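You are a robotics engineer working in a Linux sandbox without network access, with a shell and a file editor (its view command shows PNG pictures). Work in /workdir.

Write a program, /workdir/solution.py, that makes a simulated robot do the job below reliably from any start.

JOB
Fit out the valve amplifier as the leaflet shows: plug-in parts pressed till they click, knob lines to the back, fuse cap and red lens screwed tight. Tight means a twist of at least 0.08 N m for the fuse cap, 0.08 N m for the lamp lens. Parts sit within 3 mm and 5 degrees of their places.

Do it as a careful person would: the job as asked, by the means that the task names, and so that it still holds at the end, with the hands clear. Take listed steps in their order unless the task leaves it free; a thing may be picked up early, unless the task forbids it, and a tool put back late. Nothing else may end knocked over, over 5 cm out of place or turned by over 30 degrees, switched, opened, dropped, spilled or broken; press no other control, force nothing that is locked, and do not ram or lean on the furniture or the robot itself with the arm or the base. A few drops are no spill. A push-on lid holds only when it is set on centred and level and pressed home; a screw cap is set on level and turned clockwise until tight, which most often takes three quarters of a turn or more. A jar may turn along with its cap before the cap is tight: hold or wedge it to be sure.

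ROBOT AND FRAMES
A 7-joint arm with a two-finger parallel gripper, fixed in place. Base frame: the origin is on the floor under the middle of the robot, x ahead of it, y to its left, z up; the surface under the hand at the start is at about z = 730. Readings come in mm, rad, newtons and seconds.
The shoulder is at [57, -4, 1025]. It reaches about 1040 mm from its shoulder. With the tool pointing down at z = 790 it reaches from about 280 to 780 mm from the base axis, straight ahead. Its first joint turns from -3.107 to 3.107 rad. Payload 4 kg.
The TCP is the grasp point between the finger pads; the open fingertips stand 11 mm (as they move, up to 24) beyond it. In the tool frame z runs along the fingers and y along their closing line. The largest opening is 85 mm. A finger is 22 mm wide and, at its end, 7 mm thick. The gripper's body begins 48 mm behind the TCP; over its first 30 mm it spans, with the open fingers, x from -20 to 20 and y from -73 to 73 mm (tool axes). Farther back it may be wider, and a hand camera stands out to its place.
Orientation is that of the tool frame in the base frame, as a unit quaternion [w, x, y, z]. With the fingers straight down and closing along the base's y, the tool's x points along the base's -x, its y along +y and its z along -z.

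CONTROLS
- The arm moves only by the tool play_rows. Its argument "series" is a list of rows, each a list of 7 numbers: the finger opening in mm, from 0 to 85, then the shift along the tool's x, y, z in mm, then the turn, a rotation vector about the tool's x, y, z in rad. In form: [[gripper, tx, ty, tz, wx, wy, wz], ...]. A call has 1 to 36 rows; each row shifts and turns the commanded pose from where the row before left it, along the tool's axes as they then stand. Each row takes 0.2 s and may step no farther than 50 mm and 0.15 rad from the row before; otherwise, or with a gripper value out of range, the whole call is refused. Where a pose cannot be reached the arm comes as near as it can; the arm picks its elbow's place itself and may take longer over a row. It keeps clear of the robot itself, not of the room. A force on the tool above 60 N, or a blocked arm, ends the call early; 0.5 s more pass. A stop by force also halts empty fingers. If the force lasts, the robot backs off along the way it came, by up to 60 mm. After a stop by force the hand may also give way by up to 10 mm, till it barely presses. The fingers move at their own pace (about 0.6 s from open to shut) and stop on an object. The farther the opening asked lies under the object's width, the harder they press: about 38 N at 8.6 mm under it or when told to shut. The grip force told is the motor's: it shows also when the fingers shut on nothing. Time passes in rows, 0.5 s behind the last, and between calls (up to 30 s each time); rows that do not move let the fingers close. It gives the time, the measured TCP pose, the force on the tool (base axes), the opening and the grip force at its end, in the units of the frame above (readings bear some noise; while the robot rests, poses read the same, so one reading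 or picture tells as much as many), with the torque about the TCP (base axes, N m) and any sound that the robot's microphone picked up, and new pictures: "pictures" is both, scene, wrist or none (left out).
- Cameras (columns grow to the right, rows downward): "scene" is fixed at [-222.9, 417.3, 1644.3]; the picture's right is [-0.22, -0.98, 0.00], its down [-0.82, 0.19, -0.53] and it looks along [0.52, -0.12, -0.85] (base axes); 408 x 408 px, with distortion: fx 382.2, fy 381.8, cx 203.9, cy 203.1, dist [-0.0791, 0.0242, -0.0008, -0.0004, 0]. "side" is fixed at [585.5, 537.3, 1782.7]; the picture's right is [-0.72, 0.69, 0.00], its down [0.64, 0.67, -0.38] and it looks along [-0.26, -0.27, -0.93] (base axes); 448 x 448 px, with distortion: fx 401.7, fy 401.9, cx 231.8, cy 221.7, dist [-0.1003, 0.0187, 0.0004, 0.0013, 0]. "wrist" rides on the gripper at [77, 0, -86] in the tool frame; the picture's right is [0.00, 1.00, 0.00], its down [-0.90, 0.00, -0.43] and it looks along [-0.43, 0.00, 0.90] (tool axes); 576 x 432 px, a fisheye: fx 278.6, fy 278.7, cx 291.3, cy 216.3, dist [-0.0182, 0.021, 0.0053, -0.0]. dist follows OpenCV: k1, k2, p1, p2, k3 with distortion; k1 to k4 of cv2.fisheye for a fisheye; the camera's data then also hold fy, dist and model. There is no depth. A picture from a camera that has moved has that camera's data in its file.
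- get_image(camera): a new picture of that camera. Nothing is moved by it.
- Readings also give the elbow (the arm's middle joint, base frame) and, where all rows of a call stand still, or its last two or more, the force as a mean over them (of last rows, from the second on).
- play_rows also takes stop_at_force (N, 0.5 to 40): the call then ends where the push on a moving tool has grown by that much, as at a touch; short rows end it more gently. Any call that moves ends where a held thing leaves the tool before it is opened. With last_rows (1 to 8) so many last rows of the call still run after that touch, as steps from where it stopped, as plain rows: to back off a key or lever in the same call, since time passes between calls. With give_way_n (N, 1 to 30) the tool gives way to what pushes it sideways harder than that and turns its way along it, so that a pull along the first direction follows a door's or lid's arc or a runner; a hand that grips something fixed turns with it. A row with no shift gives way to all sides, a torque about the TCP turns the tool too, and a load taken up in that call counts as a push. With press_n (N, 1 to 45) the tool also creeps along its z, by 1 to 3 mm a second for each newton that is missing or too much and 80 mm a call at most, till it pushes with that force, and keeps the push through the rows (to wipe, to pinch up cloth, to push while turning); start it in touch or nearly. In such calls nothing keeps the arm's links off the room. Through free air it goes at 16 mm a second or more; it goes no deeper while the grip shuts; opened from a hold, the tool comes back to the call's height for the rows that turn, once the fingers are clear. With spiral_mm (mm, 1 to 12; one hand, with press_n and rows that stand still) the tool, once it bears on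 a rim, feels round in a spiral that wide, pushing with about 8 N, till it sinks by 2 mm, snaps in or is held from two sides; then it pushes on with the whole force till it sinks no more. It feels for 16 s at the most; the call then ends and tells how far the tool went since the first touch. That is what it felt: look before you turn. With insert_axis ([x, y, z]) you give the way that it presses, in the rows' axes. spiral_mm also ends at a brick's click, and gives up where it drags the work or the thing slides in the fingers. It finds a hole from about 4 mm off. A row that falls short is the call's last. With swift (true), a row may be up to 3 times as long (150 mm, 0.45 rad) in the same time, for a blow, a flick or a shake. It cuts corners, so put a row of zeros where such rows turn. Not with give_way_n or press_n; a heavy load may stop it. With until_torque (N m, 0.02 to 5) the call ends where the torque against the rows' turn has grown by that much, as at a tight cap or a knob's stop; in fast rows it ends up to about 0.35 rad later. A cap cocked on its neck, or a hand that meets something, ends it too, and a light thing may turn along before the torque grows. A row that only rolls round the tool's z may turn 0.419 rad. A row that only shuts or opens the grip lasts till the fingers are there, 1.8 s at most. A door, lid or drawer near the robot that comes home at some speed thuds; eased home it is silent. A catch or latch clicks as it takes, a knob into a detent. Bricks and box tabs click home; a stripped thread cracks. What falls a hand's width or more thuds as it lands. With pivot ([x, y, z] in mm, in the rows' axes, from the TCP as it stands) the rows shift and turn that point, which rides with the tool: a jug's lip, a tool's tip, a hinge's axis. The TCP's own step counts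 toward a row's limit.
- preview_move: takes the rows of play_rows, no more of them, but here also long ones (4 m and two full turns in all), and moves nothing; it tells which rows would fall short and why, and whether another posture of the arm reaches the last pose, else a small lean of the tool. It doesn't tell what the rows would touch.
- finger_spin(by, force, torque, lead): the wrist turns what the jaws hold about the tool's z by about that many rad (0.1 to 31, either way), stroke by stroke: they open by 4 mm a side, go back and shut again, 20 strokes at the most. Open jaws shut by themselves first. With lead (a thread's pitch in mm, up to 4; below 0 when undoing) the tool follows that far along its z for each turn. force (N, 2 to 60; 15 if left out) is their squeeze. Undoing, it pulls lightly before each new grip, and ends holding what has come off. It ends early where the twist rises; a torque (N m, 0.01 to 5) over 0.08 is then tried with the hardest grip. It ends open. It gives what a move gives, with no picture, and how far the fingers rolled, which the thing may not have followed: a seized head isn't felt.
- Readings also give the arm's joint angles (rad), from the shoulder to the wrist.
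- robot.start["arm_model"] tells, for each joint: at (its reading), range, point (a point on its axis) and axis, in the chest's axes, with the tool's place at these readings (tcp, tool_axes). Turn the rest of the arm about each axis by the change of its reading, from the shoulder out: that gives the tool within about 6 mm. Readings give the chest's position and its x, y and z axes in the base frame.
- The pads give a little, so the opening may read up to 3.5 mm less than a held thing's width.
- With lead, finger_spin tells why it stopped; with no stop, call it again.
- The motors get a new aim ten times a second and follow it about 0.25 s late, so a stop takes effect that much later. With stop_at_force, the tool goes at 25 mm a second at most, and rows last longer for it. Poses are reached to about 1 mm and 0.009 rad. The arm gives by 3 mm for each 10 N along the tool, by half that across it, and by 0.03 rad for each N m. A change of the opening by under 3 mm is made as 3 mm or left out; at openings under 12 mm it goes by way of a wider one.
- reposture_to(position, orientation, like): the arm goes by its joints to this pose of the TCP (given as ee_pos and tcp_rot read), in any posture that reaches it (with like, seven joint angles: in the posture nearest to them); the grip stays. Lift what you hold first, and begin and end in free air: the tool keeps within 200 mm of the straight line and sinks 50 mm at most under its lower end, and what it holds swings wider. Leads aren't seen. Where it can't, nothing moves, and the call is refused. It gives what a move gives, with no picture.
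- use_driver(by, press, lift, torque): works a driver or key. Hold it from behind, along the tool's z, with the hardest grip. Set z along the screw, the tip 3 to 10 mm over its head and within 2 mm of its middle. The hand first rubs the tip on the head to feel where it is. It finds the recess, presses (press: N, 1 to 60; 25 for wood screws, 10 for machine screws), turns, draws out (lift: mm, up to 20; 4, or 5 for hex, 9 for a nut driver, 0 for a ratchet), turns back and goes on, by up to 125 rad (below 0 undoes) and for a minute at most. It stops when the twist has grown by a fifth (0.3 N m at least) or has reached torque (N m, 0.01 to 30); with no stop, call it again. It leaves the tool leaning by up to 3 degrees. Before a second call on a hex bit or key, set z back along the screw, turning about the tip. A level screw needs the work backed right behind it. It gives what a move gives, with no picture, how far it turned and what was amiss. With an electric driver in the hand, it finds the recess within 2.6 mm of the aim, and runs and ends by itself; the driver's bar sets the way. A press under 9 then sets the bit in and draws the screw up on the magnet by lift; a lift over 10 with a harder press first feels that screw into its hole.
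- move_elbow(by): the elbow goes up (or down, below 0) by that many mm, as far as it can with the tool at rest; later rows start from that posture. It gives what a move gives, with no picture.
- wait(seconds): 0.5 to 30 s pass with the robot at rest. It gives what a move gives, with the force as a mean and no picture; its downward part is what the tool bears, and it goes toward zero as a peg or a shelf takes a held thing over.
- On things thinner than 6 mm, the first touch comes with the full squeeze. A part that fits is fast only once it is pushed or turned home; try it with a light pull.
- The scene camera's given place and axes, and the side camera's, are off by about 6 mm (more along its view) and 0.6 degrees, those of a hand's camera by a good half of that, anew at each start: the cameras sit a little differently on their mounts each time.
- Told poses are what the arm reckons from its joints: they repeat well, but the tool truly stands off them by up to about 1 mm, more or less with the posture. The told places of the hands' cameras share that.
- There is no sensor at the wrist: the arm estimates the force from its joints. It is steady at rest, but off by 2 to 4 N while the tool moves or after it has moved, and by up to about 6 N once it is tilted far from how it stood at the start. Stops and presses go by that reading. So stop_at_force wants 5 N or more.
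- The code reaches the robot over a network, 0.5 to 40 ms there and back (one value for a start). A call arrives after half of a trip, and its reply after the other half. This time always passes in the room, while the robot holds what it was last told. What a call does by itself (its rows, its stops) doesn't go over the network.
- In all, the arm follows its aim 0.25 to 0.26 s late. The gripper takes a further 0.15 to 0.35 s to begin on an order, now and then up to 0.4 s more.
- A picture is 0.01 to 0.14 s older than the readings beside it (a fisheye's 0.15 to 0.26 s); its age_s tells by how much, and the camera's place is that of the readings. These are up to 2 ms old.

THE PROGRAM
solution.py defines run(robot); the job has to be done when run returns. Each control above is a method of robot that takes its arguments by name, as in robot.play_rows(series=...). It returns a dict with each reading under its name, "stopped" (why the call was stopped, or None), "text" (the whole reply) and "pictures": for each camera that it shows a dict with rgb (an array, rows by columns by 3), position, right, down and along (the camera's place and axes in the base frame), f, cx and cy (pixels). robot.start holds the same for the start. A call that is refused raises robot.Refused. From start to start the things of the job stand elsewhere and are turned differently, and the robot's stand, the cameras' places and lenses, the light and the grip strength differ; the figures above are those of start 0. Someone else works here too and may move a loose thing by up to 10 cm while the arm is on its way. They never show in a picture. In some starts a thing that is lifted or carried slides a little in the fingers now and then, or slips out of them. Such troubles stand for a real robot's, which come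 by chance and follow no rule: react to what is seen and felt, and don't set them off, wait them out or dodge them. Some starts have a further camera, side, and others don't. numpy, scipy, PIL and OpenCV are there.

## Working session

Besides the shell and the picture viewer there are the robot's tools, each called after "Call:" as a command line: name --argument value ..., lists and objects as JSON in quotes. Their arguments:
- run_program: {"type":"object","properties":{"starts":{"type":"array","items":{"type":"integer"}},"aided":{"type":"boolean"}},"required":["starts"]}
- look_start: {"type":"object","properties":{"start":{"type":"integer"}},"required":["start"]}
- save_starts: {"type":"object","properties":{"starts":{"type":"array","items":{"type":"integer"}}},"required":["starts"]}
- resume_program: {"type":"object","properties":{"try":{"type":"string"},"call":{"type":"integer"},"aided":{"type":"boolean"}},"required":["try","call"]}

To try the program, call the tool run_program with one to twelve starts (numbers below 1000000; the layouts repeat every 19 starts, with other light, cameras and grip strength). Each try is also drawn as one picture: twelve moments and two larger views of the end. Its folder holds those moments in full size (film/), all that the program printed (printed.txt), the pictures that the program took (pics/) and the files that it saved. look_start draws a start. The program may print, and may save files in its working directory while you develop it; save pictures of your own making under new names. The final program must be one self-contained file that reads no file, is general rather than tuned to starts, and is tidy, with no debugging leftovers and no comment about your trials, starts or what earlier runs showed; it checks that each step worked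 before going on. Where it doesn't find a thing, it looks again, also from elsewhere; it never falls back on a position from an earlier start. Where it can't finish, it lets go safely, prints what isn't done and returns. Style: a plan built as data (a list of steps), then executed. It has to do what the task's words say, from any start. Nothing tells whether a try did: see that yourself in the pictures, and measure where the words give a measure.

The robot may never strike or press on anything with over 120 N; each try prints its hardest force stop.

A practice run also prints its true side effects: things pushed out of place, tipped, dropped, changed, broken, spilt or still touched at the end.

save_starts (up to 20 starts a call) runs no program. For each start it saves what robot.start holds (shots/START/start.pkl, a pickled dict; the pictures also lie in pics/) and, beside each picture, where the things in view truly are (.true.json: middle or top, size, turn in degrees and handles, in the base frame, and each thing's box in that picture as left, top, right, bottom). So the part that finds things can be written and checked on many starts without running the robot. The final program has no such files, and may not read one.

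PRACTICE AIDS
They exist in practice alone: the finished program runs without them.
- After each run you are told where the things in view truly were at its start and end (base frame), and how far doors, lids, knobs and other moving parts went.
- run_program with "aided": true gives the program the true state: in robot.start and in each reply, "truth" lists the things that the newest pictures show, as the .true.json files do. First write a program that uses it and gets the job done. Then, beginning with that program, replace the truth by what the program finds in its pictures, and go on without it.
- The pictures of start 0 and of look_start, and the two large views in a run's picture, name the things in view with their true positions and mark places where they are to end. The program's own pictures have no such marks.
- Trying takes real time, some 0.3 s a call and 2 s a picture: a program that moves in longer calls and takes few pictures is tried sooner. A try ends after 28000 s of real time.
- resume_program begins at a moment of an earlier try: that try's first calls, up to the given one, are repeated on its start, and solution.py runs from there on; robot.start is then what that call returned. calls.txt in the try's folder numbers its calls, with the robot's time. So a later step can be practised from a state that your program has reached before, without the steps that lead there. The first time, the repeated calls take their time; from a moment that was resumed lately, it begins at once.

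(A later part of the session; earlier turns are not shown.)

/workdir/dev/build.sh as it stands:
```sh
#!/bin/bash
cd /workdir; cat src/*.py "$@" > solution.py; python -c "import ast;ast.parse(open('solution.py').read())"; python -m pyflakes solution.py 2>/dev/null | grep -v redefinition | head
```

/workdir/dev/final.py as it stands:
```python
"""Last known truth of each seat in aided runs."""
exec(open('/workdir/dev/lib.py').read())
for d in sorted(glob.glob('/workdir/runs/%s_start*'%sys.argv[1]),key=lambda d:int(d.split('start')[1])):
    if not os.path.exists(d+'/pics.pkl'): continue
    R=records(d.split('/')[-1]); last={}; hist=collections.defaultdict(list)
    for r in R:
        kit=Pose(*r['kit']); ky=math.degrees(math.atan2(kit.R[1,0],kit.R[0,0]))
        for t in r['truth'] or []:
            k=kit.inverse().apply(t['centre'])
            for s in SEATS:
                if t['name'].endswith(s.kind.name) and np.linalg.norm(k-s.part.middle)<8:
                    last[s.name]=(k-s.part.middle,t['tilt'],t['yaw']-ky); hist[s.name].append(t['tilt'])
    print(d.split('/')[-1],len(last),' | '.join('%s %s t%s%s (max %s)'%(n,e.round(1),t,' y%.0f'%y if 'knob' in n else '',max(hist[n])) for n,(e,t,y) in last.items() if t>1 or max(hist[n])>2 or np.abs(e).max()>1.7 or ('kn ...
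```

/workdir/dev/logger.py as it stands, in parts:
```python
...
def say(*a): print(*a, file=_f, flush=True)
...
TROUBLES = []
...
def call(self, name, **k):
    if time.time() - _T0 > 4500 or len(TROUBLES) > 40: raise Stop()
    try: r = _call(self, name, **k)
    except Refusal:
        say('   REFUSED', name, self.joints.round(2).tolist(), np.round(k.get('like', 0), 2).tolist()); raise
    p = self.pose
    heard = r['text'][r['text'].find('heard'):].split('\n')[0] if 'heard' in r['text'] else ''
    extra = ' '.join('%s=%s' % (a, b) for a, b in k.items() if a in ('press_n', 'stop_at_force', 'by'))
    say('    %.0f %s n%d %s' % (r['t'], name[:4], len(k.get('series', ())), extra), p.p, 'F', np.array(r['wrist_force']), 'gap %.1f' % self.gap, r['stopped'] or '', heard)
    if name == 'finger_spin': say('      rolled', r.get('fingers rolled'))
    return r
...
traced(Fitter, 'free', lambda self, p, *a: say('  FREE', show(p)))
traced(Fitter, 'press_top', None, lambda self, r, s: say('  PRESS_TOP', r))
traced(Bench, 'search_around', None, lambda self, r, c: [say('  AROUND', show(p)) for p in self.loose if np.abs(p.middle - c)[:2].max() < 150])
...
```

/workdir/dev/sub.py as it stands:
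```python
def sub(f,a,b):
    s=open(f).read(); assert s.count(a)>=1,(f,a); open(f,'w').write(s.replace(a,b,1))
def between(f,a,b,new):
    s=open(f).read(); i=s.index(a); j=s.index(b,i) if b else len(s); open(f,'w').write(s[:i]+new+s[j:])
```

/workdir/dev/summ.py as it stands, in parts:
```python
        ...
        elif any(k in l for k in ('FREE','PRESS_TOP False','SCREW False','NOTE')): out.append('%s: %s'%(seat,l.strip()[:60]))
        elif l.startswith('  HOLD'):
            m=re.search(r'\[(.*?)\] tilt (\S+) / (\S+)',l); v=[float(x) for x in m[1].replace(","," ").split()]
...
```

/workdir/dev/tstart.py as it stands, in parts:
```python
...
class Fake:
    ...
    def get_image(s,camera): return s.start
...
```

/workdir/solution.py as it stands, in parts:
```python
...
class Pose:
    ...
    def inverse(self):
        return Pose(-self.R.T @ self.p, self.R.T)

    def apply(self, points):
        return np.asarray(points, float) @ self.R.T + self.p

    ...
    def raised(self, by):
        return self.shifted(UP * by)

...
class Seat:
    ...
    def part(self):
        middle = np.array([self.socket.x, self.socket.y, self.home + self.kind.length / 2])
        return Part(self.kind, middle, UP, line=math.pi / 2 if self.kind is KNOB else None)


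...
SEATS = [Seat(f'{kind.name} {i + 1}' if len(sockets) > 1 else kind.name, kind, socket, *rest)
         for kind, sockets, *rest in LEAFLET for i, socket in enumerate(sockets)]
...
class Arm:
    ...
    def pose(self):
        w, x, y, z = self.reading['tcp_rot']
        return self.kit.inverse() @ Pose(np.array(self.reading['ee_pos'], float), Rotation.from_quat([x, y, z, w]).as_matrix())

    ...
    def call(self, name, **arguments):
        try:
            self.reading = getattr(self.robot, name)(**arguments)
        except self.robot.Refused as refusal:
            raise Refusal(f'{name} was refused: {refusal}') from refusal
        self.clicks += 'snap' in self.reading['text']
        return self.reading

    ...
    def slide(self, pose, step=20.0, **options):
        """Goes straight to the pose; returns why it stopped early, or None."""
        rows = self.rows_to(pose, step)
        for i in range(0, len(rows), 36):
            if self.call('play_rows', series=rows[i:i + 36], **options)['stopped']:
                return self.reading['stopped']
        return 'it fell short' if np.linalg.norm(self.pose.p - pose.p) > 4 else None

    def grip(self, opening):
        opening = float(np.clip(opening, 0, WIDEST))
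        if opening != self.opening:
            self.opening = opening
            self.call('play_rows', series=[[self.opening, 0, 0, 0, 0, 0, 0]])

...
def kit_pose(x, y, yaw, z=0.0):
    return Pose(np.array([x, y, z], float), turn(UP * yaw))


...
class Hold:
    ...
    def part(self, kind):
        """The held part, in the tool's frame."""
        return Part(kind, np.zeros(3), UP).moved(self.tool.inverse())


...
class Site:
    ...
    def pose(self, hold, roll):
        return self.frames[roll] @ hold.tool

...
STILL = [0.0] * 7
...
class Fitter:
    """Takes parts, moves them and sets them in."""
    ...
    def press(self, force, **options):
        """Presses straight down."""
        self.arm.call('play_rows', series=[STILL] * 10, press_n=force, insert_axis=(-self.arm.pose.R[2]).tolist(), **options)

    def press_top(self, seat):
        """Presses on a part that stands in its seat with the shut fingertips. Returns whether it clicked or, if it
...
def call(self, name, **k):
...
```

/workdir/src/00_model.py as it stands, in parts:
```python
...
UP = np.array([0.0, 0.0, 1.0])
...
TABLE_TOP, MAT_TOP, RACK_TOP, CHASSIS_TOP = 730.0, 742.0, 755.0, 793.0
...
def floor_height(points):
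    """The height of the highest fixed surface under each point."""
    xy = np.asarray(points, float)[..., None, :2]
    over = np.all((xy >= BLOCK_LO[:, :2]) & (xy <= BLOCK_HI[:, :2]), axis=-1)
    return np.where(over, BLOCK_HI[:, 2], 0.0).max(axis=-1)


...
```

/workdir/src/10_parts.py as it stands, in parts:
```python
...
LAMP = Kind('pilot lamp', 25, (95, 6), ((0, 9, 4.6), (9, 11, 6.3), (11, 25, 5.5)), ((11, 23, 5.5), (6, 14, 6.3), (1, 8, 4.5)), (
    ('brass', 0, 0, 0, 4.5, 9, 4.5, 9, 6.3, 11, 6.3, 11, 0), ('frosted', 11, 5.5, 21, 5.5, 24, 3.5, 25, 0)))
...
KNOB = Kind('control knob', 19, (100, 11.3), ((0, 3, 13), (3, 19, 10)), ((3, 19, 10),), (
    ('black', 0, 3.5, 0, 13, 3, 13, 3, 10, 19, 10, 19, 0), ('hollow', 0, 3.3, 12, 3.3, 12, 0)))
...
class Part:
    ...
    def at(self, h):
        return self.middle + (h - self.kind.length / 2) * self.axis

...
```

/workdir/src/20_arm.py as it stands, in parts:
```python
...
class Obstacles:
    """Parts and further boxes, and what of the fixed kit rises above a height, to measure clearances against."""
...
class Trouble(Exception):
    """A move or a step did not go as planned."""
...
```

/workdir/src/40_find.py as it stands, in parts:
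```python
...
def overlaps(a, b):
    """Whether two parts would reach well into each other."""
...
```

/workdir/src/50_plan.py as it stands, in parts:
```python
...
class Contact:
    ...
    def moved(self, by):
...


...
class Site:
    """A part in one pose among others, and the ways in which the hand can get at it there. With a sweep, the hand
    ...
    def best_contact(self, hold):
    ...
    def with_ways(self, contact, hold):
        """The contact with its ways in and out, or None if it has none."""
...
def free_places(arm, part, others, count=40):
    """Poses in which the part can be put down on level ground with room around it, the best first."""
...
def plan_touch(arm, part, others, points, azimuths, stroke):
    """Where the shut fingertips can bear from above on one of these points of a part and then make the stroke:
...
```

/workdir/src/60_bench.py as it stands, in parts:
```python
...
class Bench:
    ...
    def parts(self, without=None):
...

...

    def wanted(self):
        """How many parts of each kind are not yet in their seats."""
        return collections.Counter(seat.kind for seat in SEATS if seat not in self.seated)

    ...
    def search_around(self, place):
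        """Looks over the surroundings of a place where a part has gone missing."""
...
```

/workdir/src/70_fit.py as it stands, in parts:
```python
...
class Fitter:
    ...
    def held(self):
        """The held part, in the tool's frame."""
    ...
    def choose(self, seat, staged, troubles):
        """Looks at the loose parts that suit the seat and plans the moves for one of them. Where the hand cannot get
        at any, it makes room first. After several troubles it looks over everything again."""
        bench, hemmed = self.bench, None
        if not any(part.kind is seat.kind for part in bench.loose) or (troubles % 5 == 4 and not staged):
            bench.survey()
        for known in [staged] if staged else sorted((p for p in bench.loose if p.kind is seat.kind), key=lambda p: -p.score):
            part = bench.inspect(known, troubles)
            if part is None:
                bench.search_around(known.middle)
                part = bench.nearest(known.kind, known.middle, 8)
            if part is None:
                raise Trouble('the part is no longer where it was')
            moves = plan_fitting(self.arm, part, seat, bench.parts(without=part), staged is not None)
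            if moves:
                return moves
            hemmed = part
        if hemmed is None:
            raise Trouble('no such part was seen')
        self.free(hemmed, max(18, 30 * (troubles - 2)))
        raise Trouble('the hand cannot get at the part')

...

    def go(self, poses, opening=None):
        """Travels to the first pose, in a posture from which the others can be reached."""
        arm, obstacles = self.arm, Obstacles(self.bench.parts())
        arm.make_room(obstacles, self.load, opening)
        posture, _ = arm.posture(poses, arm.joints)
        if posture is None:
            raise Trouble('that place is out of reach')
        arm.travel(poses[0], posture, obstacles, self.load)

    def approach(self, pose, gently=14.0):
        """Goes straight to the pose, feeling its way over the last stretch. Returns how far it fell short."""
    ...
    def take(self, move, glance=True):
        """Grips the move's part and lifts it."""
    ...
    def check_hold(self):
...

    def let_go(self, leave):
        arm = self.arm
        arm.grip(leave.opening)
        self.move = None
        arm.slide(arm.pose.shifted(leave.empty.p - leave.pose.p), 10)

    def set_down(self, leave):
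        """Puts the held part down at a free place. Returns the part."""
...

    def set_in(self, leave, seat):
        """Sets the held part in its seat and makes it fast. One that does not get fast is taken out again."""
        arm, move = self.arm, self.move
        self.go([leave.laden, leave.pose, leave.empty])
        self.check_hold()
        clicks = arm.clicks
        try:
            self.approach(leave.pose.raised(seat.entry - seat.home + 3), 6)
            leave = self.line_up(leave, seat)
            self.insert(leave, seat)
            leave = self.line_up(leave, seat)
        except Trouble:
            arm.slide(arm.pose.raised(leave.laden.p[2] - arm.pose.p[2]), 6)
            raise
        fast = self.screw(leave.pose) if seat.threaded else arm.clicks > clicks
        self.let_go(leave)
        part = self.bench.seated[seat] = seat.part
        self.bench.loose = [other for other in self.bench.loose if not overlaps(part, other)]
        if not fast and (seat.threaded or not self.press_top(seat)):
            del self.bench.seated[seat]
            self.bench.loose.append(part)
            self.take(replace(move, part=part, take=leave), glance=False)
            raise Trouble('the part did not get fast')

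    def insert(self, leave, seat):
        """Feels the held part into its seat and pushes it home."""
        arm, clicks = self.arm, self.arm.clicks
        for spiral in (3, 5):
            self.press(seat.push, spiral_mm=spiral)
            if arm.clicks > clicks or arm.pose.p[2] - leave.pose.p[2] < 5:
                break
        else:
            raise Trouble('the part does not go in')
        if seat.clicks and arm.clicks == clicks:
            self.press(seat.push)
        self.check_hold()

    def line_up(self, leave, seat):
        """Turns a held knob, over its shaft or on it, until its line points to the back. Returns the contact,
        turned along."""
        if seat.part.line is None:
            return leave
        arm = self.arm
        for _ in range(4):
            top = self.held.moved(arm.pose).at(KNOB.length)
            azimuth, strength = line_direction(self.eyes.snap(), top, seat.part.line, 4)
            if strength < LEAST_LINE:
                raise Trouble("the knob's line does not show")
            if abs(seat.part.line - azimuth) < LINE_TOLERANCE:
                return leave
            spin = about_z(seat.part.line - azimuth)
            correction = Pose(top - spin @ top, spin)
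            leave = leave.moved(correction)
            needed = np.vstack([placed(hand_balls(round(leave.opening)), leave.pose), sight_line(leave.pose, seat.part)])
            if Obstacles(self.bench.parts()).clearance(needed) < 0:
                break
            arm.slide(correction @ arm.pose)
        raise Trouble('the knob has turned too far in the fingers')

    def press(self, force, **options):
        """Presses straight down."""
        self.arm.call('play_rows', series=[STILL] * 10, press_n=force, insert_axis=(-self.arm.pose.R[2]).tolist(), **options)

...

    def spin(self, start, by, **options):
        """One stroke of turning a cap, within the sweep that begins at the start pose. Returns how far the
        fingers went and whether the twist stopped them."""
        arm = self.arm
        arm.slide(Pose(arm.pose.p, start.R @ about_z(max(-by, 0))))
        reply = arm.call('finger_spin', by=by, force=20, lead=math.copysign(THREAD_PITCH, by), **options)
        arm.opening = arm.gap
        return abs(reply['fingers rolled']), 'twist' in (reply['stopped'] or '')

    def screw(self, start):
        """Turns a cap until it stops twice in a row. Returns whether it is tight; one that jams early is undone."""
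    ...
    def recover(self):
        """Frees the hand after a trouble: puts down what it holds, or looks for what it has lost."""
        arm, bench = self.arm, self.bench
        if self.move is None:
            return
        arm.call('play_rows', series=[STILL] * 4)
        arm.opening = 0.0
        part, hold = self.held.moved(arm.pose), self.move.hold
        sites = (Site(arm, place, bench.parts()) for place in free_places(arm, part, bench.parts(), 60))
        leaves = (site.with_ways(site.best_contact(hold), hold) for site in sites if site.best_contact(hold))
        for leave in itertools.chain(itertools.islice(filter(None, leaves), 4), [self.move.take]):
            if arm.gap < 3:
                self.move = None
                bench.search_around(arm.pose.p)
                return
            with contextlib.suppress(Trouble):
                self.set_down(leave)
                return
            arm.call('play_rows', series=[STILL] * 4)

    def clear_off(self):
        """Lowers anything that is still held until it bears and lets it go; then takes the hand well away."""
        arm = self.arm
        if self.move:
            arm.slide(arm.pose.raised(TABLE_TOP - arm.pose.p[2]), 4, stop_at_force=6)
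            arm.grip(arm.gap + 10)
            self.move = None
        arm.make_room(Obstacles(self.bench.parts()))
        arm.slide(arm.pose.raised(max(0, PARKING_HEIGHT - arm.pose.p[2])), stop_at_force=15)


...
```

```bash
cd /workdir && awk '/== pilot lamp/{f=1} f' runs/028_start2001/log.txt | head -50 | cut -c1-220; grep -h -A60 "== pilot lamp" runs/02[2-8]*/log.txt | grep -E "MOVE.*pilot lamp" | cut -c1-140 | tail -30
```

```text
== pilot lamp real 411 cpu 55
    804 play n1 stop_at_force=12 [-27.8 -11.3 918.3] F [-1.2  0.2 -1.9] gap 36.0  
    805 play n1 stop_at_force=12 [-28.1 -11.3 933.3] F [ 0.9  0.8 -3.1] gap 36.0  
    806 play n1  [-28.1 -11.1 933.5] F [ 0.3 -1.2 -2.2] gap 85.2  
    809 repo n0  [-108.4  -90.8  895. ] F [ 0.4 -1.7 -1.6] gap 85.2  
    813 repo n0  [-271.1 -245.1  797.6] F [ 0.4  0.9 -0.4] gap 85.2  
    814 repo n0  [-272.1 -243.   799.8] F [-0.4 -0.3 -1.2] gap 85.2  
    817 repo n0  [-375.  -160.3  804.3] F [-0.4 -0.5  0. ] gap 85.2  
    820 repo n0  [-207.7 -208.   836.9] F [-0.4 -0.3  0.8] gap 85.2  
    821 repo n0  [-202.  -203.   835.2] F [-0.3 -1.  -0.9] gap 85.2  
  INSPECT pilot lamp [-221.8 -187.7  748. ] az -89 tilt 95.0 sc 1.16 | true (array([-1.3,  0.7,  0.3]), 95)
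  MOVE (81, -1) cost 4.5 open 29 29 held at [-10.6   0.   24.4] to pilot lamp [132. -68. 807.] az 0 tilt 0.0 sc 0.00 hand az -75
    825 play n1  [-202.1 -202.9  835.2] F [-0.4 -0.9 -0.7] gap 28.8  
    826 repo n0  [-204.6 -203.3  826.3] F [-1.1 -1.4  0. ] gap 28.8  
    830 repo n0  [-221.3 -203.8  793.4] F [ 1.7  1.5 -0.2] gap 28.8  
    832 play n1 stop_at_force=12 [-221.4 -203.8  782.7] F [-0.2 -0.3  1.1] gap 28.8  
    833 play n4 stop_at_force=10 [-222.7 -205.   768.5] F [ 0.2 -0.9  0.8] gap 28.8  
    834 play n1 stop_at_force=10 [-220.9 -203.5  770.1] F [-0.6  0.   0.6] gap 28.8  
    835 play n1  [-221.  -203.7  770.3] F [0.  0.6 0.9] gap 10.0  
    836 play n3  [-221.5 -203.4  792.9] F [-0.3 -0.8 -0.8] gap 10.0  
  HOLD true-believed (tool) [-0.  -0.1  0.5] tilt 95 / 94.9
    839 repo n0  [-209.3 -203.3  853.8] F [-0.4  0.5  0. ] gap 10.0  
   REFUSED reposture_to [0.85, 0.35, -0.39, 2.28, 0.54, 0.36, 2.17] [0.17, 0.48, 0.0, 2.19, 2.03, -0.79, 0.25]
   REFUSED reposture_to [0.85, 0.35, -0.39, 2.28, 0.54, 0.36, 2.17] [0.51, 0.42, -0.19, 2.24, 1.28, -0.21, 1.21]
    841 repo n0  [-159.9 -102.4  867.6] F [-0.5 -1.3 -0.3] gap 10.0  
    843 repo n0  [-114.5  -60.8  883.1] F [ 0.5  0.7 -1.7] gap 10.0  
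   REFUSED reposture_to [0.49, 0.42, -0.22, 2.23, 1.29, -0.2, 1.21] [0.17, 0.48, 0.0, 2.19, 2.03, -0.79, 0.25]
    845 repo n0  [-76.1 -74.1 884.4] F [-0.2 -0.2 -0.9] gap 10.0  
    847 repo n0  [ -47.3 -144.4  877.6] F [ 0.2 -0.4 -0.2] gap 10.0  
    850 repo n0  [ 114.3 -118.4  901.8] F [ 1.4  2.  -2.6] gap 10.0  
    851 repo n0  [137.8 -89.2 844.9] F [ 1.5 -0.1 -3.1] gap 10.0  
  HOLD true-believed (tool) [-0.2 -0.4  1.2] tilt 1 / 0.2
    852 play n3 stop_at_force=10 [138.4 -90.  834. ] F [ 1.   1.  -2.1] gap 10.0  
    853 play n1 stop_at_force=10 [137.5 -90.2 833. ] F [ 1.2  0.9 -3.2] gap 10.0  
    860 play n10 press_n=7 [135.8 -97.4 817.3] F [ 1.3 -0.2 -2.7] gap 0.0 stopped in row 10: the held thing left the tool; the commanded pose is now the measured one 
    862 play n10 press_n=7 [136.4 -98.6 807.7] F [-1.7 -6.2  6.8] gap 0.0  
  TROUBLE in check_hold the part has slipped
    864 play n7  [135.7 -97.3 841.8] F [ 1.2 -0.8 -1.9] gap 0.0  
    865 play n4  [135.8 -97.2 841.5] F [ 1.2 -0.6 -1.8] gap 0.0  
    867 play n1 stop_at_force=12 [135.2 -97.2 855.8] F [ 2.2 -0.5 -3. ] gap 0.0  
    868 play n1 stop_at_force=12 [135.7 -97.4 871. ] F [ 1.7 -0.7 -3.8] gap 0.0  
    870 play n1  [135.5 -97.4 871. ] F [ 1.8 -0.7 -4. ] gap 85.2  
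    872 repo n0  [ 147.4 -104.   903.9] F [ 2.6  1.9 -1.9] gap 85.2  
    876 repo n0  [ 320.9 -107.6  854.5] F [-0.8  1.9 -1.2] gap 85.2  
    879 repo n0  [188.5 -65.8 888.7] F [-1.5 -0.5 -0.2] gap 85.2  
    881 repo n0  [ 39.2 -69.8 932.5] F [ 0.  -1.2  0.1] gap 85.2  
    888 repo n0  [  13.7 -201.4  862.3] F [0.5 0.5 0.1] gap 85.2  
    892 repo n0  [ 182.  -218.9  873.3] F [ 0.   0.3 -0.2] gap 85.2  
  AROUND control knob [272.3 -80.5 751.5] az 0 tilt 0.0 sc 1.42 line 166.6
  AROUND control knob [ 283.1 -137.6  751.5] az 0 tilt 0.0 sc 1.36 line 50.8
  MOVE (30, 1) cost 4.2 open 29 29 held at [-6.   0.  26.2] to pilot lamp [132. -68. 807.] az 0 tilt 0.0 sc 0.00 hand az 45
  MOVE (120, 1) cost 3.9 open 21 31 held at [ 5.8  0.  23.5] to pilot lamp [-240. -120.  761.] az 0 tilt 95.0 sc 0.00 hand az -180
  MOVE (42, 1) cost 4.6 open 29 29 held at [-2.8  0.  27.7] to pilot lamp [132. -68. 807.] az 0 tilt 0.0 sc 0.00 hand az -0
  MOVE (30, 1) cost 4.2 open 23 29 held at [-5.5  0.  26. ] to pilot lamp [132. -68. 807.] az 0 tilt 0.0 sc 0.00 hand az -0
  MOVE (48, 1) cost 6.5 open 16 29 held at [-1.9  0.  27.3] to pilot lamp [132. -68. 807.] az 0 tilt 0.0 sc 0.00 hand az 30
  MOVE (105, 1) cost 3.3 open 31 31 held at [-9.   0.  23.6] to pilot lamp [-252.  -60.  761.] az -120 tilt 95.0 sc 0.00 hand az 60
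  MOVE (36, 1) cost 4.5 open 29 29 held at [-3.7  0.  27.8] to pilot lamp [132. -68. 807.] az 0 tilt 0.0 sc 0.00 hand az -0
  MOVE (30, 1) cost 4.3 open 29 29 held at [-6.   0.  26.2] to pilot lamp [132. -68. 807.] az 0 tilt 0.0 sc 0.00 hand az -90
  MOVE (30, 1) cost 4.3 open 29 29 held at [-6.   0.  26.2] to pilot lamp [132. -68. 807.] az 0 tilt 0.0 sc 0.00 hand az -90
  MOVE (30, 1) cost 4.2 open 29 29 held at [-6.   0.  26.2] to pilot lamp [132. -68. 807.] az 0 tilt 0.0 sc 0.00 hand az -90
  MOVE (72, -1) cost 3.4 open 31 31 held at [ 9.8  0.  20.7] to pilot lamp [-252.  -72.  761.] az -120 tilt 95.0 sc 0.00 hand az -120
  MOVE (30, 1) cost 4.1 open 29 29 held at [-5.5  0.  26. ] to pilot lamp [132. -68. 807.] az 0 tilt 0.0 sc 0.00 hand az 45
  MOVE (42, 1) cost 4.6 open 29 29 held at [-2.8  0.  27.7] to pilot lamp [132. -68. 807.] az 0 tilt 0.0 sc 0.00 hand az 30
  MOVE (105, 1) cost 3.6 open 19 29 held at [11.9  0.  20.6] to pilot lamp [-408. -132.  736.] az -120 tilt 95.0 sc 0.00 hand az 60
  MOVE (30, 1) cost 4.2 open 29 29 held at [-5.5  0.  26. ] to pilot lamp [132. -68. 807.] az 0 tilt 0.0 sc 0.00 hand az -0
  MOVE (136, -1) cost 4.6 open 31 21 held at [-5.6  0.  25. ] to pilot lamp [-408. -132.  736.] az -120 tilt 95.0 sc 0.00 hand az 60
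  MOVE (30, 1) cost 4.1 open 29 29 held at [-6.   0.  26.2] to pilot lamp [132. -68. 807.] az 0 tilt 0.0 sc 0.00 hand az -0
  MOVE (36, 1) cost 4.6 open 29 29 held at [-5.2  0.  26.5] to pilot lamp [132. -68. 807.] az 0 tilt 0.0 sc 0.00 hand az 30
  MOVE (105, 1) cost 4.4 open 21 31 held at [-0.7  0.  24. ] to pilot lamp [-252.  -72.  761.] az -120 tilt 95.0 sc 0.00 hand az 60
  MOVE (30, 1) cost 4.1 open 29 29 held at [-6.   0.  26.2] to pilot lamp [132. -68. 807.] az 0 tilt 0.0 sc 0.00 hand az 45
  MOVE (81, -1) cost 4.5 open 29 29 held at [-10.6   0.   24.4] to pilot lamp [132. -68. 807.] az 0 tilt 0.0 sc 0.00 hand az -75
  MOVE (30, 1) cost 4.1 open 29 29 held at [-5.5  0.  26. ] to pilot lamp [132. -68. 807.] az 0 tilt 0.0 sc 0.00 hand az 30
  MOVE (30, 1) cost 4.3 open 29 29 held at [-6.   0.  26.2] to pilot lamp [132. -68. 807.] az 0 tilt 0.0 sc 0.00 hand az 30
  MOVE (30, 1) cost 4.1 open 29 29 held at [-5.5  0.  26. ] to pilot lamp [132. -68. 807.] az 0 tilt 0.0 sc 0.00 hand az -0
```

```bash
cd /workdir && export OMP_NUM_THREADS=1 && cat > dev/tdrift.py <<'E'
import glob,re,sys,collections,numpy as np
D=collections.defaultdict(list)
for f in sorted(sum((glob.glob('/workdir/runs/%s_start*/log.txt'%a) for a in sys.argv[1:]),[])):
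    prev=None;seat=''
    for l in open(f):
        if l.startswith('=='): seat=re.sub(r' \d$','',l[3:l.index(' real')]); n=0
        m=re.match(r'\s+(\d+) (\w+) n\d+ (.*?)\[(.*?)\] F \[(.*?)\] gap (\S+)(.*)',l)
        if not m: continue
        p=np.array(m[4].split(),float); t=int(m[1])
        if 'press_n' in m[3] and float(m[6])>1:
            if 'press_n' not in prev[2]: D[seat].append((np.hypot(*(p-prev[0])[:2]),(p-prev[0])[2],t-prev[1],'snap' in m[7]))
            else: D[seat+' again'].append((np.hypot(*(p-prev[0])[:2]),(p-prev[0])[2],t-prev[1],'snap' in m[7]))
        prev=(p,t,m[3])
for k,v in D.items():
    v=np.array(v,float); print('%-22s n%3d drift med %.1f p90 %.1f max %.1f | dz %.1f..%.1f | time med %.0f max %.0f | snap %.2f'%(k,len(v),np.median(v[:,0]),np.percentile(v[:,0],90),v[:,0].max(),v[:,1].min(),v[:,1].max(),np.median(v[:,2]),v[:,2].max(),v[:,3].mean()))
E
python dev/tdrift.py 022 023 027 028; grep -h "spiral\|felt\|first touch" runs/028_start2002/calls.txt | head -5 | cut -c1-300
```

```text
capacitor              n 30 drift med 1.0 p90 1.9 max 2.3 | dz -19.5..-13.4 | time med 4 max 5 | snap 1.00
rectifier valve        n 15 drift med 1.0 p90 1.5 max 1.8 | dz -17.0..-12.3 | time med 4 max 4 | snap 1.00
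power valve            n 30 drift med 1.2 p90 1.9 max 5.0 | dz -16.9..-13.2 | time med 4 max 13 | snap 1.00
small valve            n 45 drift med 1.3 p90 2.3 max 4.7 | dz -12.2..-6.2 | time med 4 max 18 | snap 0.96
valve shield           n 45 drift med 1.1 p90 2.2 max 2.9 | dz -63.5..-58.9 | time med 13 max 21 | snap 0.64
valve shield again     n 16 drift med 0.5 p90 0.8 max 0.9 | dz -2.7..-0.4 | time med 3 max 3 | snap 0.94
pilot lamp             n 18 drift med 1.2 p90 2.3 max 2.6 | dz -14.2..-8.6 | time med 18 max 18 | snap 0.00
pilot lamp again       n 18 drift med 0.2 p90 0.3 max 0.4 | dz -0.6..0.1 | time med 2 max 3 | snap 0.00
fuse                   n 14 drift med 1.1 p90 1.9 max 2.1 | dz -24.6..-22.6 | time med 10 max 19 | snap 0.00
lamp lens              n 14 drift med 1.0 p90 1.6 max 1.9 | dz -23.5..-21.9 | time med 12 max 19 | snap 0.00
fuse cap               n 14 drift med 0.7 p90 1.4 max 1.7 | dz -20.7..-17.8 | time med 12 max 19 | snap 0.00
control knob           n 71 drift med 0.9 p90 1.6 max 2.2 | dz -17.3..-13.8 | time med 10 max 18 | snap 0.90
control knob again     n  7 drift med 0.4 p90 0.5 max 0.5 | dz -1.6..-0.1 | time med 2 max 3 | snap 0.86
small valve again      n  2 drift med 0.4 p90 0.4 max 0.4 | dz -2.8..-1.5 | time med 2 max 3 | snap 1.00
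```

```bash
cd /workdir && export OMP_NUM_THREADS=1 && for r in 022 023 027 028; do python dev/final.py $r | cut -c1-420; done; awk '/== small valve 2/{f=1} /== small valve 3/{f=0} f' runs/028_start2008/log.txt | grep -v repo | tail -16 | cut -c1-200
```

```text
022_start0 18 small valve 2 [-0.2  0.9  0.6] t1 (max 5) | small valve 3 [0.  1.5 0.6] t1 (max 3)
022_start1 18 small valve 3 [-1.7 -0.8  0.9] t2 (max 4)
022_start4 17 small valve 1 [-0.6 -0.4  0.8] t2 (max 2)
022_start12 17 pilot lamp [-0.1 -0.7  1.2] t0 (max 3)
023_start59 17 pilot lamp [-0.4  0.3  1. ] t0 (max 5)
023_start60 18 pilot lamp [0.5 0.3 0.6] t0 (max 4) | control knob 4 [ 0.2  0.8 -0.4] t0 y-9 (max 0)
023_start72 18 power valve 1 [-0.2 -0.7  0.3] t2 (max 3) | pilot lamp [-0.4  0.8  1.3] t0 (max 4)
027_start75 17 
027_start2004 17 
027_start2028 18 small valve 1 [-2.2 -0.   0.9] t1 (max 1) | fuse [-1.7 -0.9  0.4] t0 (max 2) | fuse cap [-1.7 -0.9  0.4] t0 (max 0) | control knob 1 [-1.9  0.5  0.4] t0 y-0 (max 0) | control knob 5 [-1.8 -1.3  0.4] t0 y-2 (max 0)
027_start2030 18 small valve 3 [ 0.8 -0.1  0.7] t1 (max 4)
028_start2001 12 small valve 1 [-1.6  0.3  0.8] t1 (max 3) | small valve 3 [-1.2  1.6  0.8] t2 (max 3) | pilot lamp [-0.7  0.   2.3] t0 (max 0)
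028_start2002 17 pilot lamp [-0.2 -0.4  1.4] t0 (max 4)
028_start2003 18 small valve 1 [-0.6 -0.2  0.7] t1 (max 4)
028_start2008 19 small valve 2 [-0.   0.   2.1] t2 (max 8) | pilot lamp [ 0.4 -0.2  1.6] t0 (max 3)
    505 play n1  [-369.  -142.8  827.3] F [0.1 0.3 1.6] gap 39.7  
    515 play n1 stop_at_force=12 [-424.7 -138.3  767.4] F [-2.3  1.4 -0.6] gap 39.7  
    517 play n4 stop_at_force=10 [-425.2 -138.9  753. ] F [-2.2  0.  -1.2] gap 39.7  
    518 play n1 stop_at_force=10 [-425.  -138.8  753.2] F [-2.3  0.2 -1.2] gap 39.7  
    519 play n1  [-424.5 -137.9  753.9] F [-2.5 -0.4 -0.8] gap 20.8  
    520 play n3  [-425.  -139.   777.4] F [-1.8  0.4 -2. ] gap 20.8  
  HOLD true-believed (tool) [-0.3 -0.7 -0.3] tilt 91 / 90.2
  HOLD true-believed (tool) [-3.6 -0.7  1.4] tilt 12 / 0.4
    534 play n1 stop_at_force=12 [-66.7  -4.2 847.2] F [-1.5 -0.3  1.2] gap 20.8  
    535 play n2 stop_at_force=10 [-67.2  -4.4 841.8] F [ 0.  -0.5  1.4] gap 20.8  
    535 play n1 stop_at_force=10 [-66.9  -4.4 840.2] F [-0.8 -0.2  0.8] gap 20.8  
    546 play n10 press_n=18 [-66.2  -5.2 831.6] F [0.  0.1 0.6] gap 20.8 stopped in row 10: it sank and bears again, or is held from two sides; the commanded pose is now the measured one heard: snap
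  HOLD true-believed (tool) [-4.2 -1.1  2. ] tilt 8 / 3.8
    547 play n1  [-66.2  -5.2 831.6] F [-0.2  0.4  1.4] gap 39.7  
    549 play n6  [-66.7  -5.  885.3] F [-1.2 -0.4 -1.3] gap 39.7  
  SEATED small valve 2 (array([-2.1,  2.2,  2.1]), 8, -89.0)
```

```bash
cd /workdir && cat dev/x1.py; cat dev/sub.py; grep -n "press_n" runs/028_start2008/calls.txt | sed -n 1,9p | cut -c1-200; grep KIT runs/028_start2008/log.txt
```

```text
def run(robot):
    np.set_printoptions(precision=2, suppress=True)
    arm = Arm(robot); arm.kit = kit_pose(469.9, 356.7, math.radians(-45.01)); arm.opening = 0.0
    def tell(tag):
        r = arm.reading; T = [t for t in robot.get_image(camera='wrist').get('truth') if t['name'] == 'control knob' and t['centre'][2] > 790]
        print(tag, arm.pose.p, r['wrist_force'], r['moment'], arm.gap, r['stopped'], 'heard' in r['text'] and r['text'][r['text'].find('heard'):][:20], [(t['centre'], t['yaw']) for t in T])
    tell('start'); p0 = arm.pose
    for i in range(3):
        arm.slide(Pose(p0.p, p0.R @ about_z(0.09 * (i + 1)))); tell('turn')
    arm.slide(p0); tell('back')
    for i in range(4):
        arm.slide(arm.pose.raised(5), 1, stop_at_force=35); tell('pull')
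def sub(f,a,b):
    s=open(f).read(); assert s.count(a)>=1,(f,a); open(f,'w').write(s.replace(a,b,1))
def between(f,a,b,new):
    s=open(f).read(); i=s.index(a); j=s.index(b,i) if b else len(s); open(f,'w').write(s[:i]+new+s[j:])
KIT [540.  286.6  -0.6] -44.76
```

```bash
cd /workdir && grep -n -E "^ *[0-9]+.* 54[4-9]" runs/028_start2008/calls.txt | cut -c1-200 | head; head -3 runs/028_start2008/calls.txt | cut -c1-200; grep -n -E "\b(85[0-9]|86[0-5])\.[0-9]" runs/028_start2001/calls.txt | cut -c1-150 | head -20; grep KIT runs/028_start2001/log.txt
```

```text
295:295 545.8 s play_rows
296:296 545.8 s get_image
297:297 546.9 s play_rows
298:298 548.7 s play_rows
299:299 548.7 s get_image
1 0.0 s get_image
2 9.5 s reposture_to
3 9.5 s get_image
443:443 851.0 s reposture_to
444:444 851.1 s get_image
445:445 852.2 s play_rows
446:446 853.0 s play_rows
447:447 859.7 s play_rows
448:448 862.2 s play_rows
449:449 864.1 s play_rows
450:450 865.4 s play_rows
KIT [506.1 320.8  -0.3] -44.94
```

```bash
cd /workdir && cp solution.py data/solution_dev_028.py && cat > dev/x2.py <<'E'


def run(robot):
    np.set_printoptions(precision=2, suppress=True)
    f = Fitter(robot); arm = f.arm; arm.kit = kit_pose(540., 286.6, math.radians(-44.76), -0.6)
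    arm.call('play_rows', series=[STILL]); arm.opening = 0.0
    seat = SEATS[6]; print(seat.name)
    for s in SEATS[:6]: f.bench.seated[s] = s.part
    def tell(tag):
        r = arm.reading; T = [(arm.kit.inverse().apply(t['centre']) - seat.part.middle, t['tilt']) for t in robot.get_image(camera='wrist').get('truth') if t['name'] == 'small valve']
        print(tag, arm.pose.p, r['wrist_force'], arm.gap, r['stopped'], 'heard' in r['text'] and r['text'][r['text'].find('heard'):][:20], [t for t in T if np.linalg.norm(t[0]) < 12])
    tell('start')
    f.press(25); tell('pressed 25')
    f.press(25); tell('pressed 25')
    arm.grip(40); tell('open')
    arm.slide(arm.pose.raised(55), 10); tell('up')
    f.bench.seated[seat] = seat.part
    print(f.press_top(seat)); tell('top')
E
dev/build.sh dev/x2.py
```

```text
(no output)
```

Call:
resume_program --try "028_start2008" --call 295 --aided true

```text
start 2008: the program ran to its end; ended at 600 s after 22 calls; force stops 0; side effects: none; picture: runs/029_start2008/film.png
truly, at the start (base frame, mm): fuse middle [210.0, 415.0, 758.0], turned -45.0 degrees; small valve middle [218.0, 353.0, 752.0], turned -124.0 degrees; valve shield middle [731.0, 136.0, 756.0], turned 170.0 degrees; small valve middle [457.0, 206.0, 752.0], turned 41.0 degrees; valve shield middle [563.0, 68.0, 756.0], turned -123.0 degrees; small valve middle [168.0, 405.0, 752.0], turned 39.0 degrees; valve shield middle [732.0, -89.0, 751.0], turned -111.0 degrees; power valve middle [300.0, 513.0, 790.0], turned -45.0 degrees; power valve middle [256.0, 698.0, 746.0], turned 115.0 degrees; rectifier valve middle [418.0, 584.0, 762.0], turned 70.0 degrees; smoothing capacitor middle [766.0, 178.0, 760.0], turned -163.0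 degrees; smoothing capacitor middle [874.0, 165.0, 760.0], turned 64.0 degrees; pilot lamp middle [361.0, 260.0, 748.0], turned -149.0 degrees; fuse cap middle [732.0, -3.0, 753.0], turned -45.0 degrees; lamp lens middle [682.0, -80.0, 753.0], turned 20.0 degrees; control knob middle [605.0, 29.0, 751.0], turned -20.0 degrees
truly, at the end (base frame, mm): small valve middle [434.0, 344.0, 805.0], turned 151.0 degrees; valve shield middle [731.0, 136.0, 756.0], turned 170.0 degrees; small valve middle [457.0, 206.0, 752.0], turned 41.0 degrees; valve shield middle [563.0, 68.0, 756.0], turned -123.0 degrees; small valve middle [484.0, 345.0, 824.0], turned -90.0 degrees; valve shield middle [732.0, -89.0, 751.0], turned -111.0 degrees; power valve middle [605.0, 226.0, 841.0], turned 106.0 degrees; power valve middle [565.0, 265.0, 841.0], turned -159.0 degrees; rectifier valve middle [628.0, 297.0, 855.0], turned -145.0 degrees; smoothing capacitor middle [585.0, 331.0, 821.0], turned -118.0 degrees; smoothing capacitor middle [548.0, 367.0, 821.0], turned -89.0 degrees; pilot lamp middle [361.0, 260.0, 748.0], turned -149.0 degrees; fuse cap middle [732.0, -3.0, 753.0], turned -45.0 degrees; lamp lens middle [682.0, -80.0, 753.0], turned 20.0 degrees; control knob middle [605.0, 29.0, 751.0], turned -20.0 degrees; control knob middle [645.0, -11.0, 751.0], turned -85.0 degrees
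small valve 2
start [-66.28  -5.45 830.9 ] [-0.1, 0.2, 0.7] 20.8 None False [(array([-3.58,  2.16,  2.1 ]), 9)]
pressed 25 [-65.64  -5.52 830.4 ] [-5.0, -3.9, 24.7] 20.8 None False [(array([-2.88,  1.45,  2.1 ]), 8)]
pressed 25 [-65.5   -5.38 829.8 ] [-5.8, -5.1, 25.6] 20.8 None heard: snap [(array([-2.88,  1.45,  1.1 ]), 8)]
open [-65.36  -5.52 829.9 ] [0.4, 1.1, 0.6] 39.7 None False [(array([-2.17,  2.15,  2.1 ]), 8)]
up [-67.26  -3.89 871.3 ] [-1.8, 1.2, 2.1] 39.7 None False [(array([-2.17,  2.15,  2.1 ]), 8)]
False
top [-80.62  -3.34 877.9 ] [0.6, -1.2, 1.0] 0.0 None False [(array([-2.89,  0.04,  2.1 ]), 8)]
```

View /workdir/runs/029_start2008/film.png

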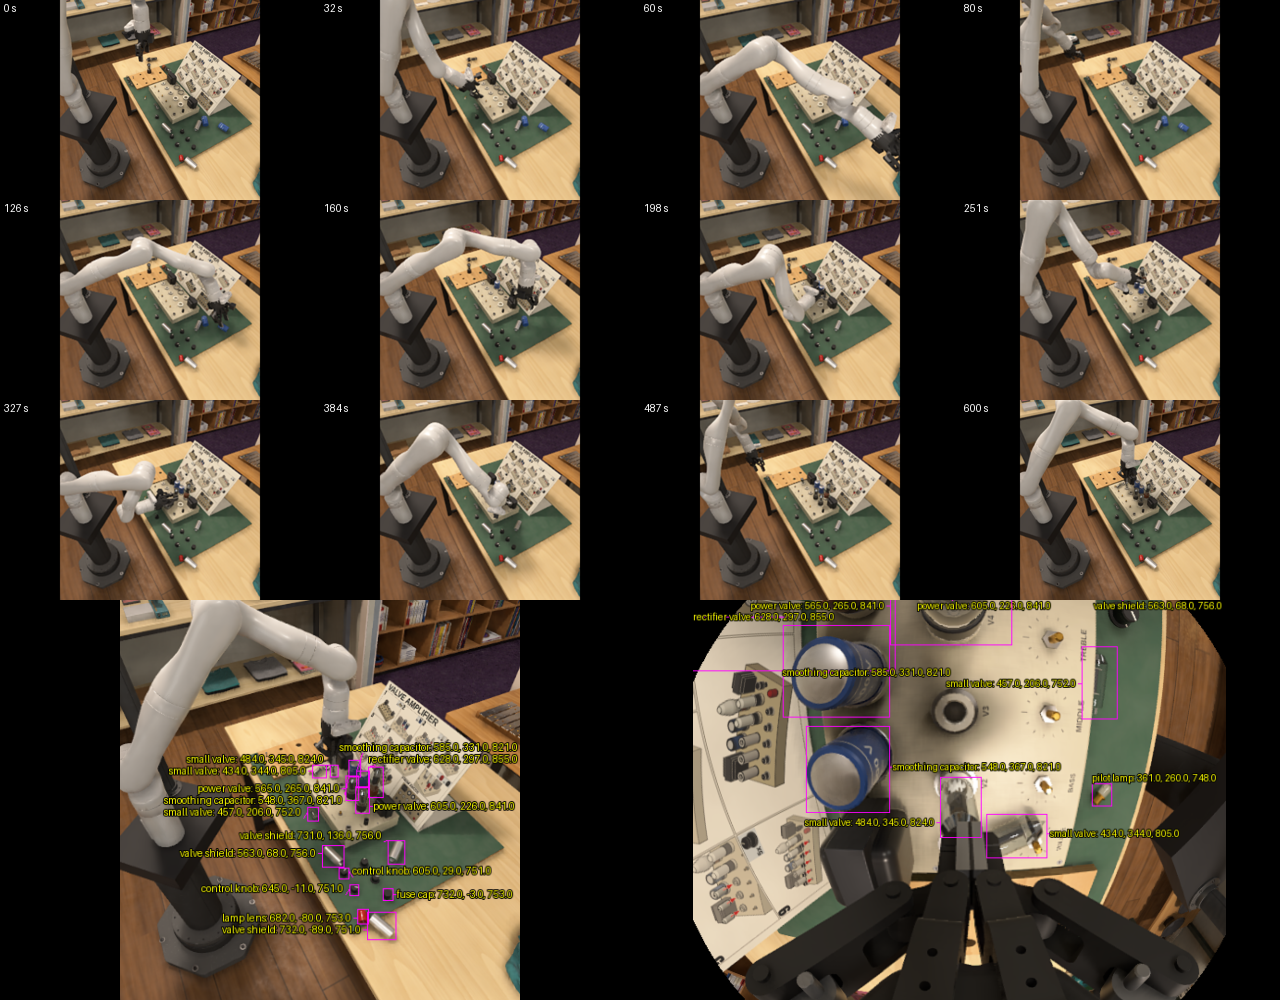

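```bash
cd /workdir && tail -25 runs/029_start2008/calls.txt | cut -c1-100; ls runs/029_start2008/pics | head -20
```

```text
293 564.1 s play_rows
294 564.9 s play_rows
295 574.4 s play_rows
296 575.1 s play_rows
297 575.1 s get_image
298 577.7 s play_rows
299 577.7 s get_image
300 580.2 s play_rows
301 580.2 s get_image
302 582.2 s play_rows
303 582.2 s get_image
304 583.9 s play_rows
305 583.9 s get_image
306 585.2 s play_rows
307 586.3 s play_rows
308 587.4 s play_rows
309 588.9 s reposture_to
310 590.9 s reposture_to
311 592.0 s play_rows
312 592.9 s play_rows
313 593.6 s play_rows
314 596.1 s play_rows
315 598.6 s play_rows
316 599.9 s play_rows
317 600.0 s get_image
339_wrist.json
339_wrist.png
341_wrist.json
341_wrist.png
343_wrist.json
343_wrist.png
345_wrist.json
345_wrist.png
347_wrist.json
347_wrist.png
359_wrist.json
359_wrist.png
```

```bash
cd /workdir && export OMP_NUM_THREADS=1 && cp -r src data/src_bak5 && python - <<'E'
exec(open('dev/sub.py').read())
f='src/70_fit.py'
between(f,'    def set_in(self, leave, seat):','    def line_up(self','''    def set_in(self, leave, seat):
        """Sets the held part in its seat and makes it fast. One that does not get fast is taken out again."""
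        arm, bench, move, part, clicks = self.arm, self.bench, self.move, seat.part, self.arm.clicks
        try:
            self.go([leave.laden, leave.pose, leave.empty])
            self.check_hold()
            self.approach(leave.pose.raised(seat.entry - seat.home + 3), 6)
            leave = self.line_up(leave, seat)
            self.insert(leave, seat)
            leave = self.line_up(leave, seat)
        except Trouble:
            if not self.back_out(leave, seat):
                raise
            done = not seat.threaded and seat.kind is not KNOB
        else:
            done = not seat.threaded or self.screw(leave.pose)
            self.let_go(leave)
        if done and not seat.threaded and arm.clicks == clicks:
            rise = self.press_top(seat, (20, 35) if seat.clicks else (10,))
            done = arm.clicks > clicks if seat.clicks else abs(rise) < 3
        bench.loose = [other for other in bench.loose if not overlaps(part, other)]
        if not done:
            bench.loose.append(part)
            self.take(replace(move, part=part, take=leave), glance=False)
            raise Trouble('the part did not get fast')
        bench.seated[seat] = part

    def back_out(self, leave, seat):
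        """Lifts the hand off a seat after a trouble. Returns whether the part has stayed behind in the seat."""
        arm = self.arm
        if np.linalg.norm((arm.pose.p - leave.pose.p)[:2]) > 25:
            return False
        arm.slide(arm.pose.raised(max(0, leave.laden.p[2] - arm.pose.p[2])), 6)
        if not self.empty_handed():
            return False
        if self.press_top(seat, ()) > -2.5:
            return True
        self.bench.search_around(seat.part.middle)
        return False

    def insert(self, leave, seat):
        """Feels the held part into its seat and pushes it home. The lamp is held so narrowly that it is tried
        without a spiral first."""
        arm, clicks = self.arm, self.arm.clicks
        for spiral in (0, 3, 5) if seat.kind is LAMP else (3, 5):
            self.press(seat.push, spiral)
            self.check_hold()
            if arm.clicks > clicks or arm.pose.p[2] - leave.pose.p[2] < 5:
                break
        else:
            raise Trouble('the part does not go in')
        if seat.clicks and arm.clicks == clicks:
            self.press(seat.push)
            self.check_hold()

''')
between(f,'    def press(self, force, **options):','    def spin(self','''    def press(self, force, spiral=0):
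        """Presses straight down, feeling round in a spiral if its width is given."""
        options = {'spiral_mm': spiral} if spiral else {}
        self.arm.call('play_rows', series=[STILL] * 10, press_n=force, insert_axis=(-self.arm.pose.R[2]).tolist(), **options)

    def press_top(self, seat, forces):
        """Feels for the top of a part in the seat with the shut fingertips and, if it is there, presses on it with
        one force after the other until it clicks. Returns how far above its proper height the fingertips ended."""
        arm, part, clicks = self.arm, seat.part, self.arm.clicks
        contact = plan_touch(arm, part, self.bench.parts(), [part.at(seat.kind.length)], np.arange(12) * math.pi / 6, -2 * UP)
        if contact is None:
            return math.inf
        above = contact.empty.raised(0 if forces else seat.entry - seat.home)
        self.go([above, contact.pose], 0, [part])
        self.approach(contact.pose.raised(-5))
        for force in forces:
            if arm.clicks == clicks and -2.5 < arm.pose.p[2] - contact.pose.p[2] < 5:
                self.press(force)
        rise = arm.pose.p[2] - contact.pose.p[2]
        arm.slide(above, 8)
        return rise

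''')
sub(f,'''    def go(self, poses, opening=None):
        """Travels to the first pose, in a posture from which the others can be reached."""
        arm, obstacles = self.arm, Obstacles(self.bench.parts())''','''    def go(self, poses, opening=None, unlisted=()):
        """Travels to the first pose, in a posture from which the others can be reached."""
        arm, obstacles = self.arm, Obstacles([*self.bench.parts(), *unlisted])''')
sub(f,'''    def let_go(self, leave):''','''    def empty_handed(self):
        """Shuts the fingers on the held part. Returns whether it is gone."""
        self.arm.opening = 0.0
        self.arm.call('play_rows', series=[STILL] * 4)
        if self.arm.gap < 3:
            self.move = None
        return self.move is None

    def let_go(self, leave):''')
between(f,'''        arm.call('play_rows', series=[STILL] * 4)
        arm.opening = 0.0
        part, hold''','    def clear_off','''        part, hold = self.held.moved(arm.pose), self.move.hold
        sites = (Site(arm, place, bench.parts()) for place in free_places(arm, part, bench.parts(), 60))
        leaves = (site.with_ways(site.best_contact(hold), hold) for site in sites if site.best_contact(hold))
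        for leave in itertools.chain(itertools.islice(filter(None, leaves), 4), [self.move.take]):
            if self.empty_handed():
                bench.search_around(arm.pose.p)
                return
            with contextlib.suppress(Trouble):
                self.set_down(leave)
                return

''')
E
sed -n '/def recover/,/def clear_off/p' src/70_fit.py
```

```text
    def recover(self):
        """Frees the hand after a trouble: puts down what it holds, or looks for what it has lost."""
        arm, bench = self.arm, self.bench
        if self.move is None:
            return
        part, hold = self.held.moved(arm.pose), self.move.hold
        sites = (Site(arm, place, bench.parts()) for place in free_places(arm, part, bench.parts(), 60))
        leaves = (site.with_ways(site.best_contact(hold), hold) for site in sites if site.best_contact(hold))
        for leave in itertools.chain(itertools.islice(filter(None, leaves), 4), [self.move.take]):
            if self.empty_handed():
                bench.search_around(arm.pose.p)
                return
            with contextlib.suppress(Trouble):
                self.set_down(leave)
                return

    def clear_off(self):
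```

```bash
cd /workdir && export OMP_NUM_THREADS=1 && python - <<'E'
exec(open('dev/sub.py').read())
f='src/70_fit.py'
sub(f,'''        self.approach(contact.pose.raised(-5))
''','''        if self.approach(contact.pose.raised(5), 6) < 2:
            arm.slide(contact.pose.raised(-5), 1, stop_at_force=7)
''')
sub(f,'''        for known in [staged] if staged else sorted((p for p in bench.loose if p.kind is seat.kind), key=lambda p: -p.score):
''','''        for known in [staged] if staged else bench.stock(seat.kind):
''')
sub(f,'''        if not any(part.kind is seat.kind for part in bench.loose) or (troubles % 5 == 4 and not staged):''','''        if not bench.stock(seat.kind) or (troubles % 5 == 4 and not staged):''')
sub('src/60_bench.py','''    def wanted(self):''','''    def stock(self, kind):
        """The loose parts of a kind: first any that lie in the way on the chassis, then those that were seen best."""
        return sorted((part for part in self.loose if part.kind is kind),
                      key=lambda part: (floor_height(part.middle) < CHASSIS_TOP, -part.score))

    def wanted(self):''')
sub('dev/logger.py',"lambda self, r, s: say('  PRESS_TOP', r))","lambda self, r, s, fs: say('  PRESS_TOP %.1f' % r, fs))\ntraced(Fitter, 'back_out', None, lambda self, r, *a: say('  NOTE back_out', r))")
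sub('dev/logger.py',"len(TROUBLES) > 40","len(TROUBLES) > 70")
sub('dev/logger.py',"> 4500","> 5500")
sub('dev/summ.py',"        elif l.startswith('  HOLD'):","        elif l.startswith('  PRESS_TOP') and abs(float(l.split()[1]))>2: out.append('%s: %s'%(seat,l.strip()))\n        elif l.startswith('  HOLD'):")
E
cat > dev/inject.py <<'E'


# ---- development: the fingers let go of parts on purpose, to try the recovery
RNG = [None]; DONE = set(); MODES = ['hover', 'entry', 'sunk', None, None, None]
def mode_of(self):
    if RNG[0] is None: RNG[0] = np.random.default_rng(int(abs(self.arm.kit.p[0] * 1000 + self.arm.kit.p[1] * 77)))
    s = CUR['seat']
    if CUR.get('mode_for') != s: CUR['mode_for'] = s; CUR['mode'] = MODES[RNG[0].integers(len(MODES))]
    return None if s in DONE else CUR['mode']
def lose(self, mode):
    arm = self.arm; DONE.add(CUR['seat']); say('  NOTE inject', mode)
    arm.grip(arm.gap + 9); arm.call('play_rows', series=[[arm.opening] + [0] * 6] * 3)
    arm.slide(arm.pose.raised(self.move.part.kind.length + 8 if mode != 'hover' else 35), 8, stop_at_force=15); arm.grip(0)
    raise Trouble('injected')
_insert = Fitter.insert
def insert(self, leave, seat):
    m = mode_of(self)
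    if m == 'entry': lose(self, m)
    if m == 'sunk': self.press(5, 3); lose(self, m)
    return _insert(self, leave, seat)
Fitter.insert = insert
_check = Fitter.check_hold
def check_hold(self):
    _check(self)
    if mode_of(self) == 'hover' and floor_height(self.held.moved(self.arm.pose).middle) == CHASSIS_TOP: lose(self, 'hover')
Fitter.check_hold = check_hold
E
dev/build.sh dev/logger.py dev/inject.py
```

```text
(no output)
```

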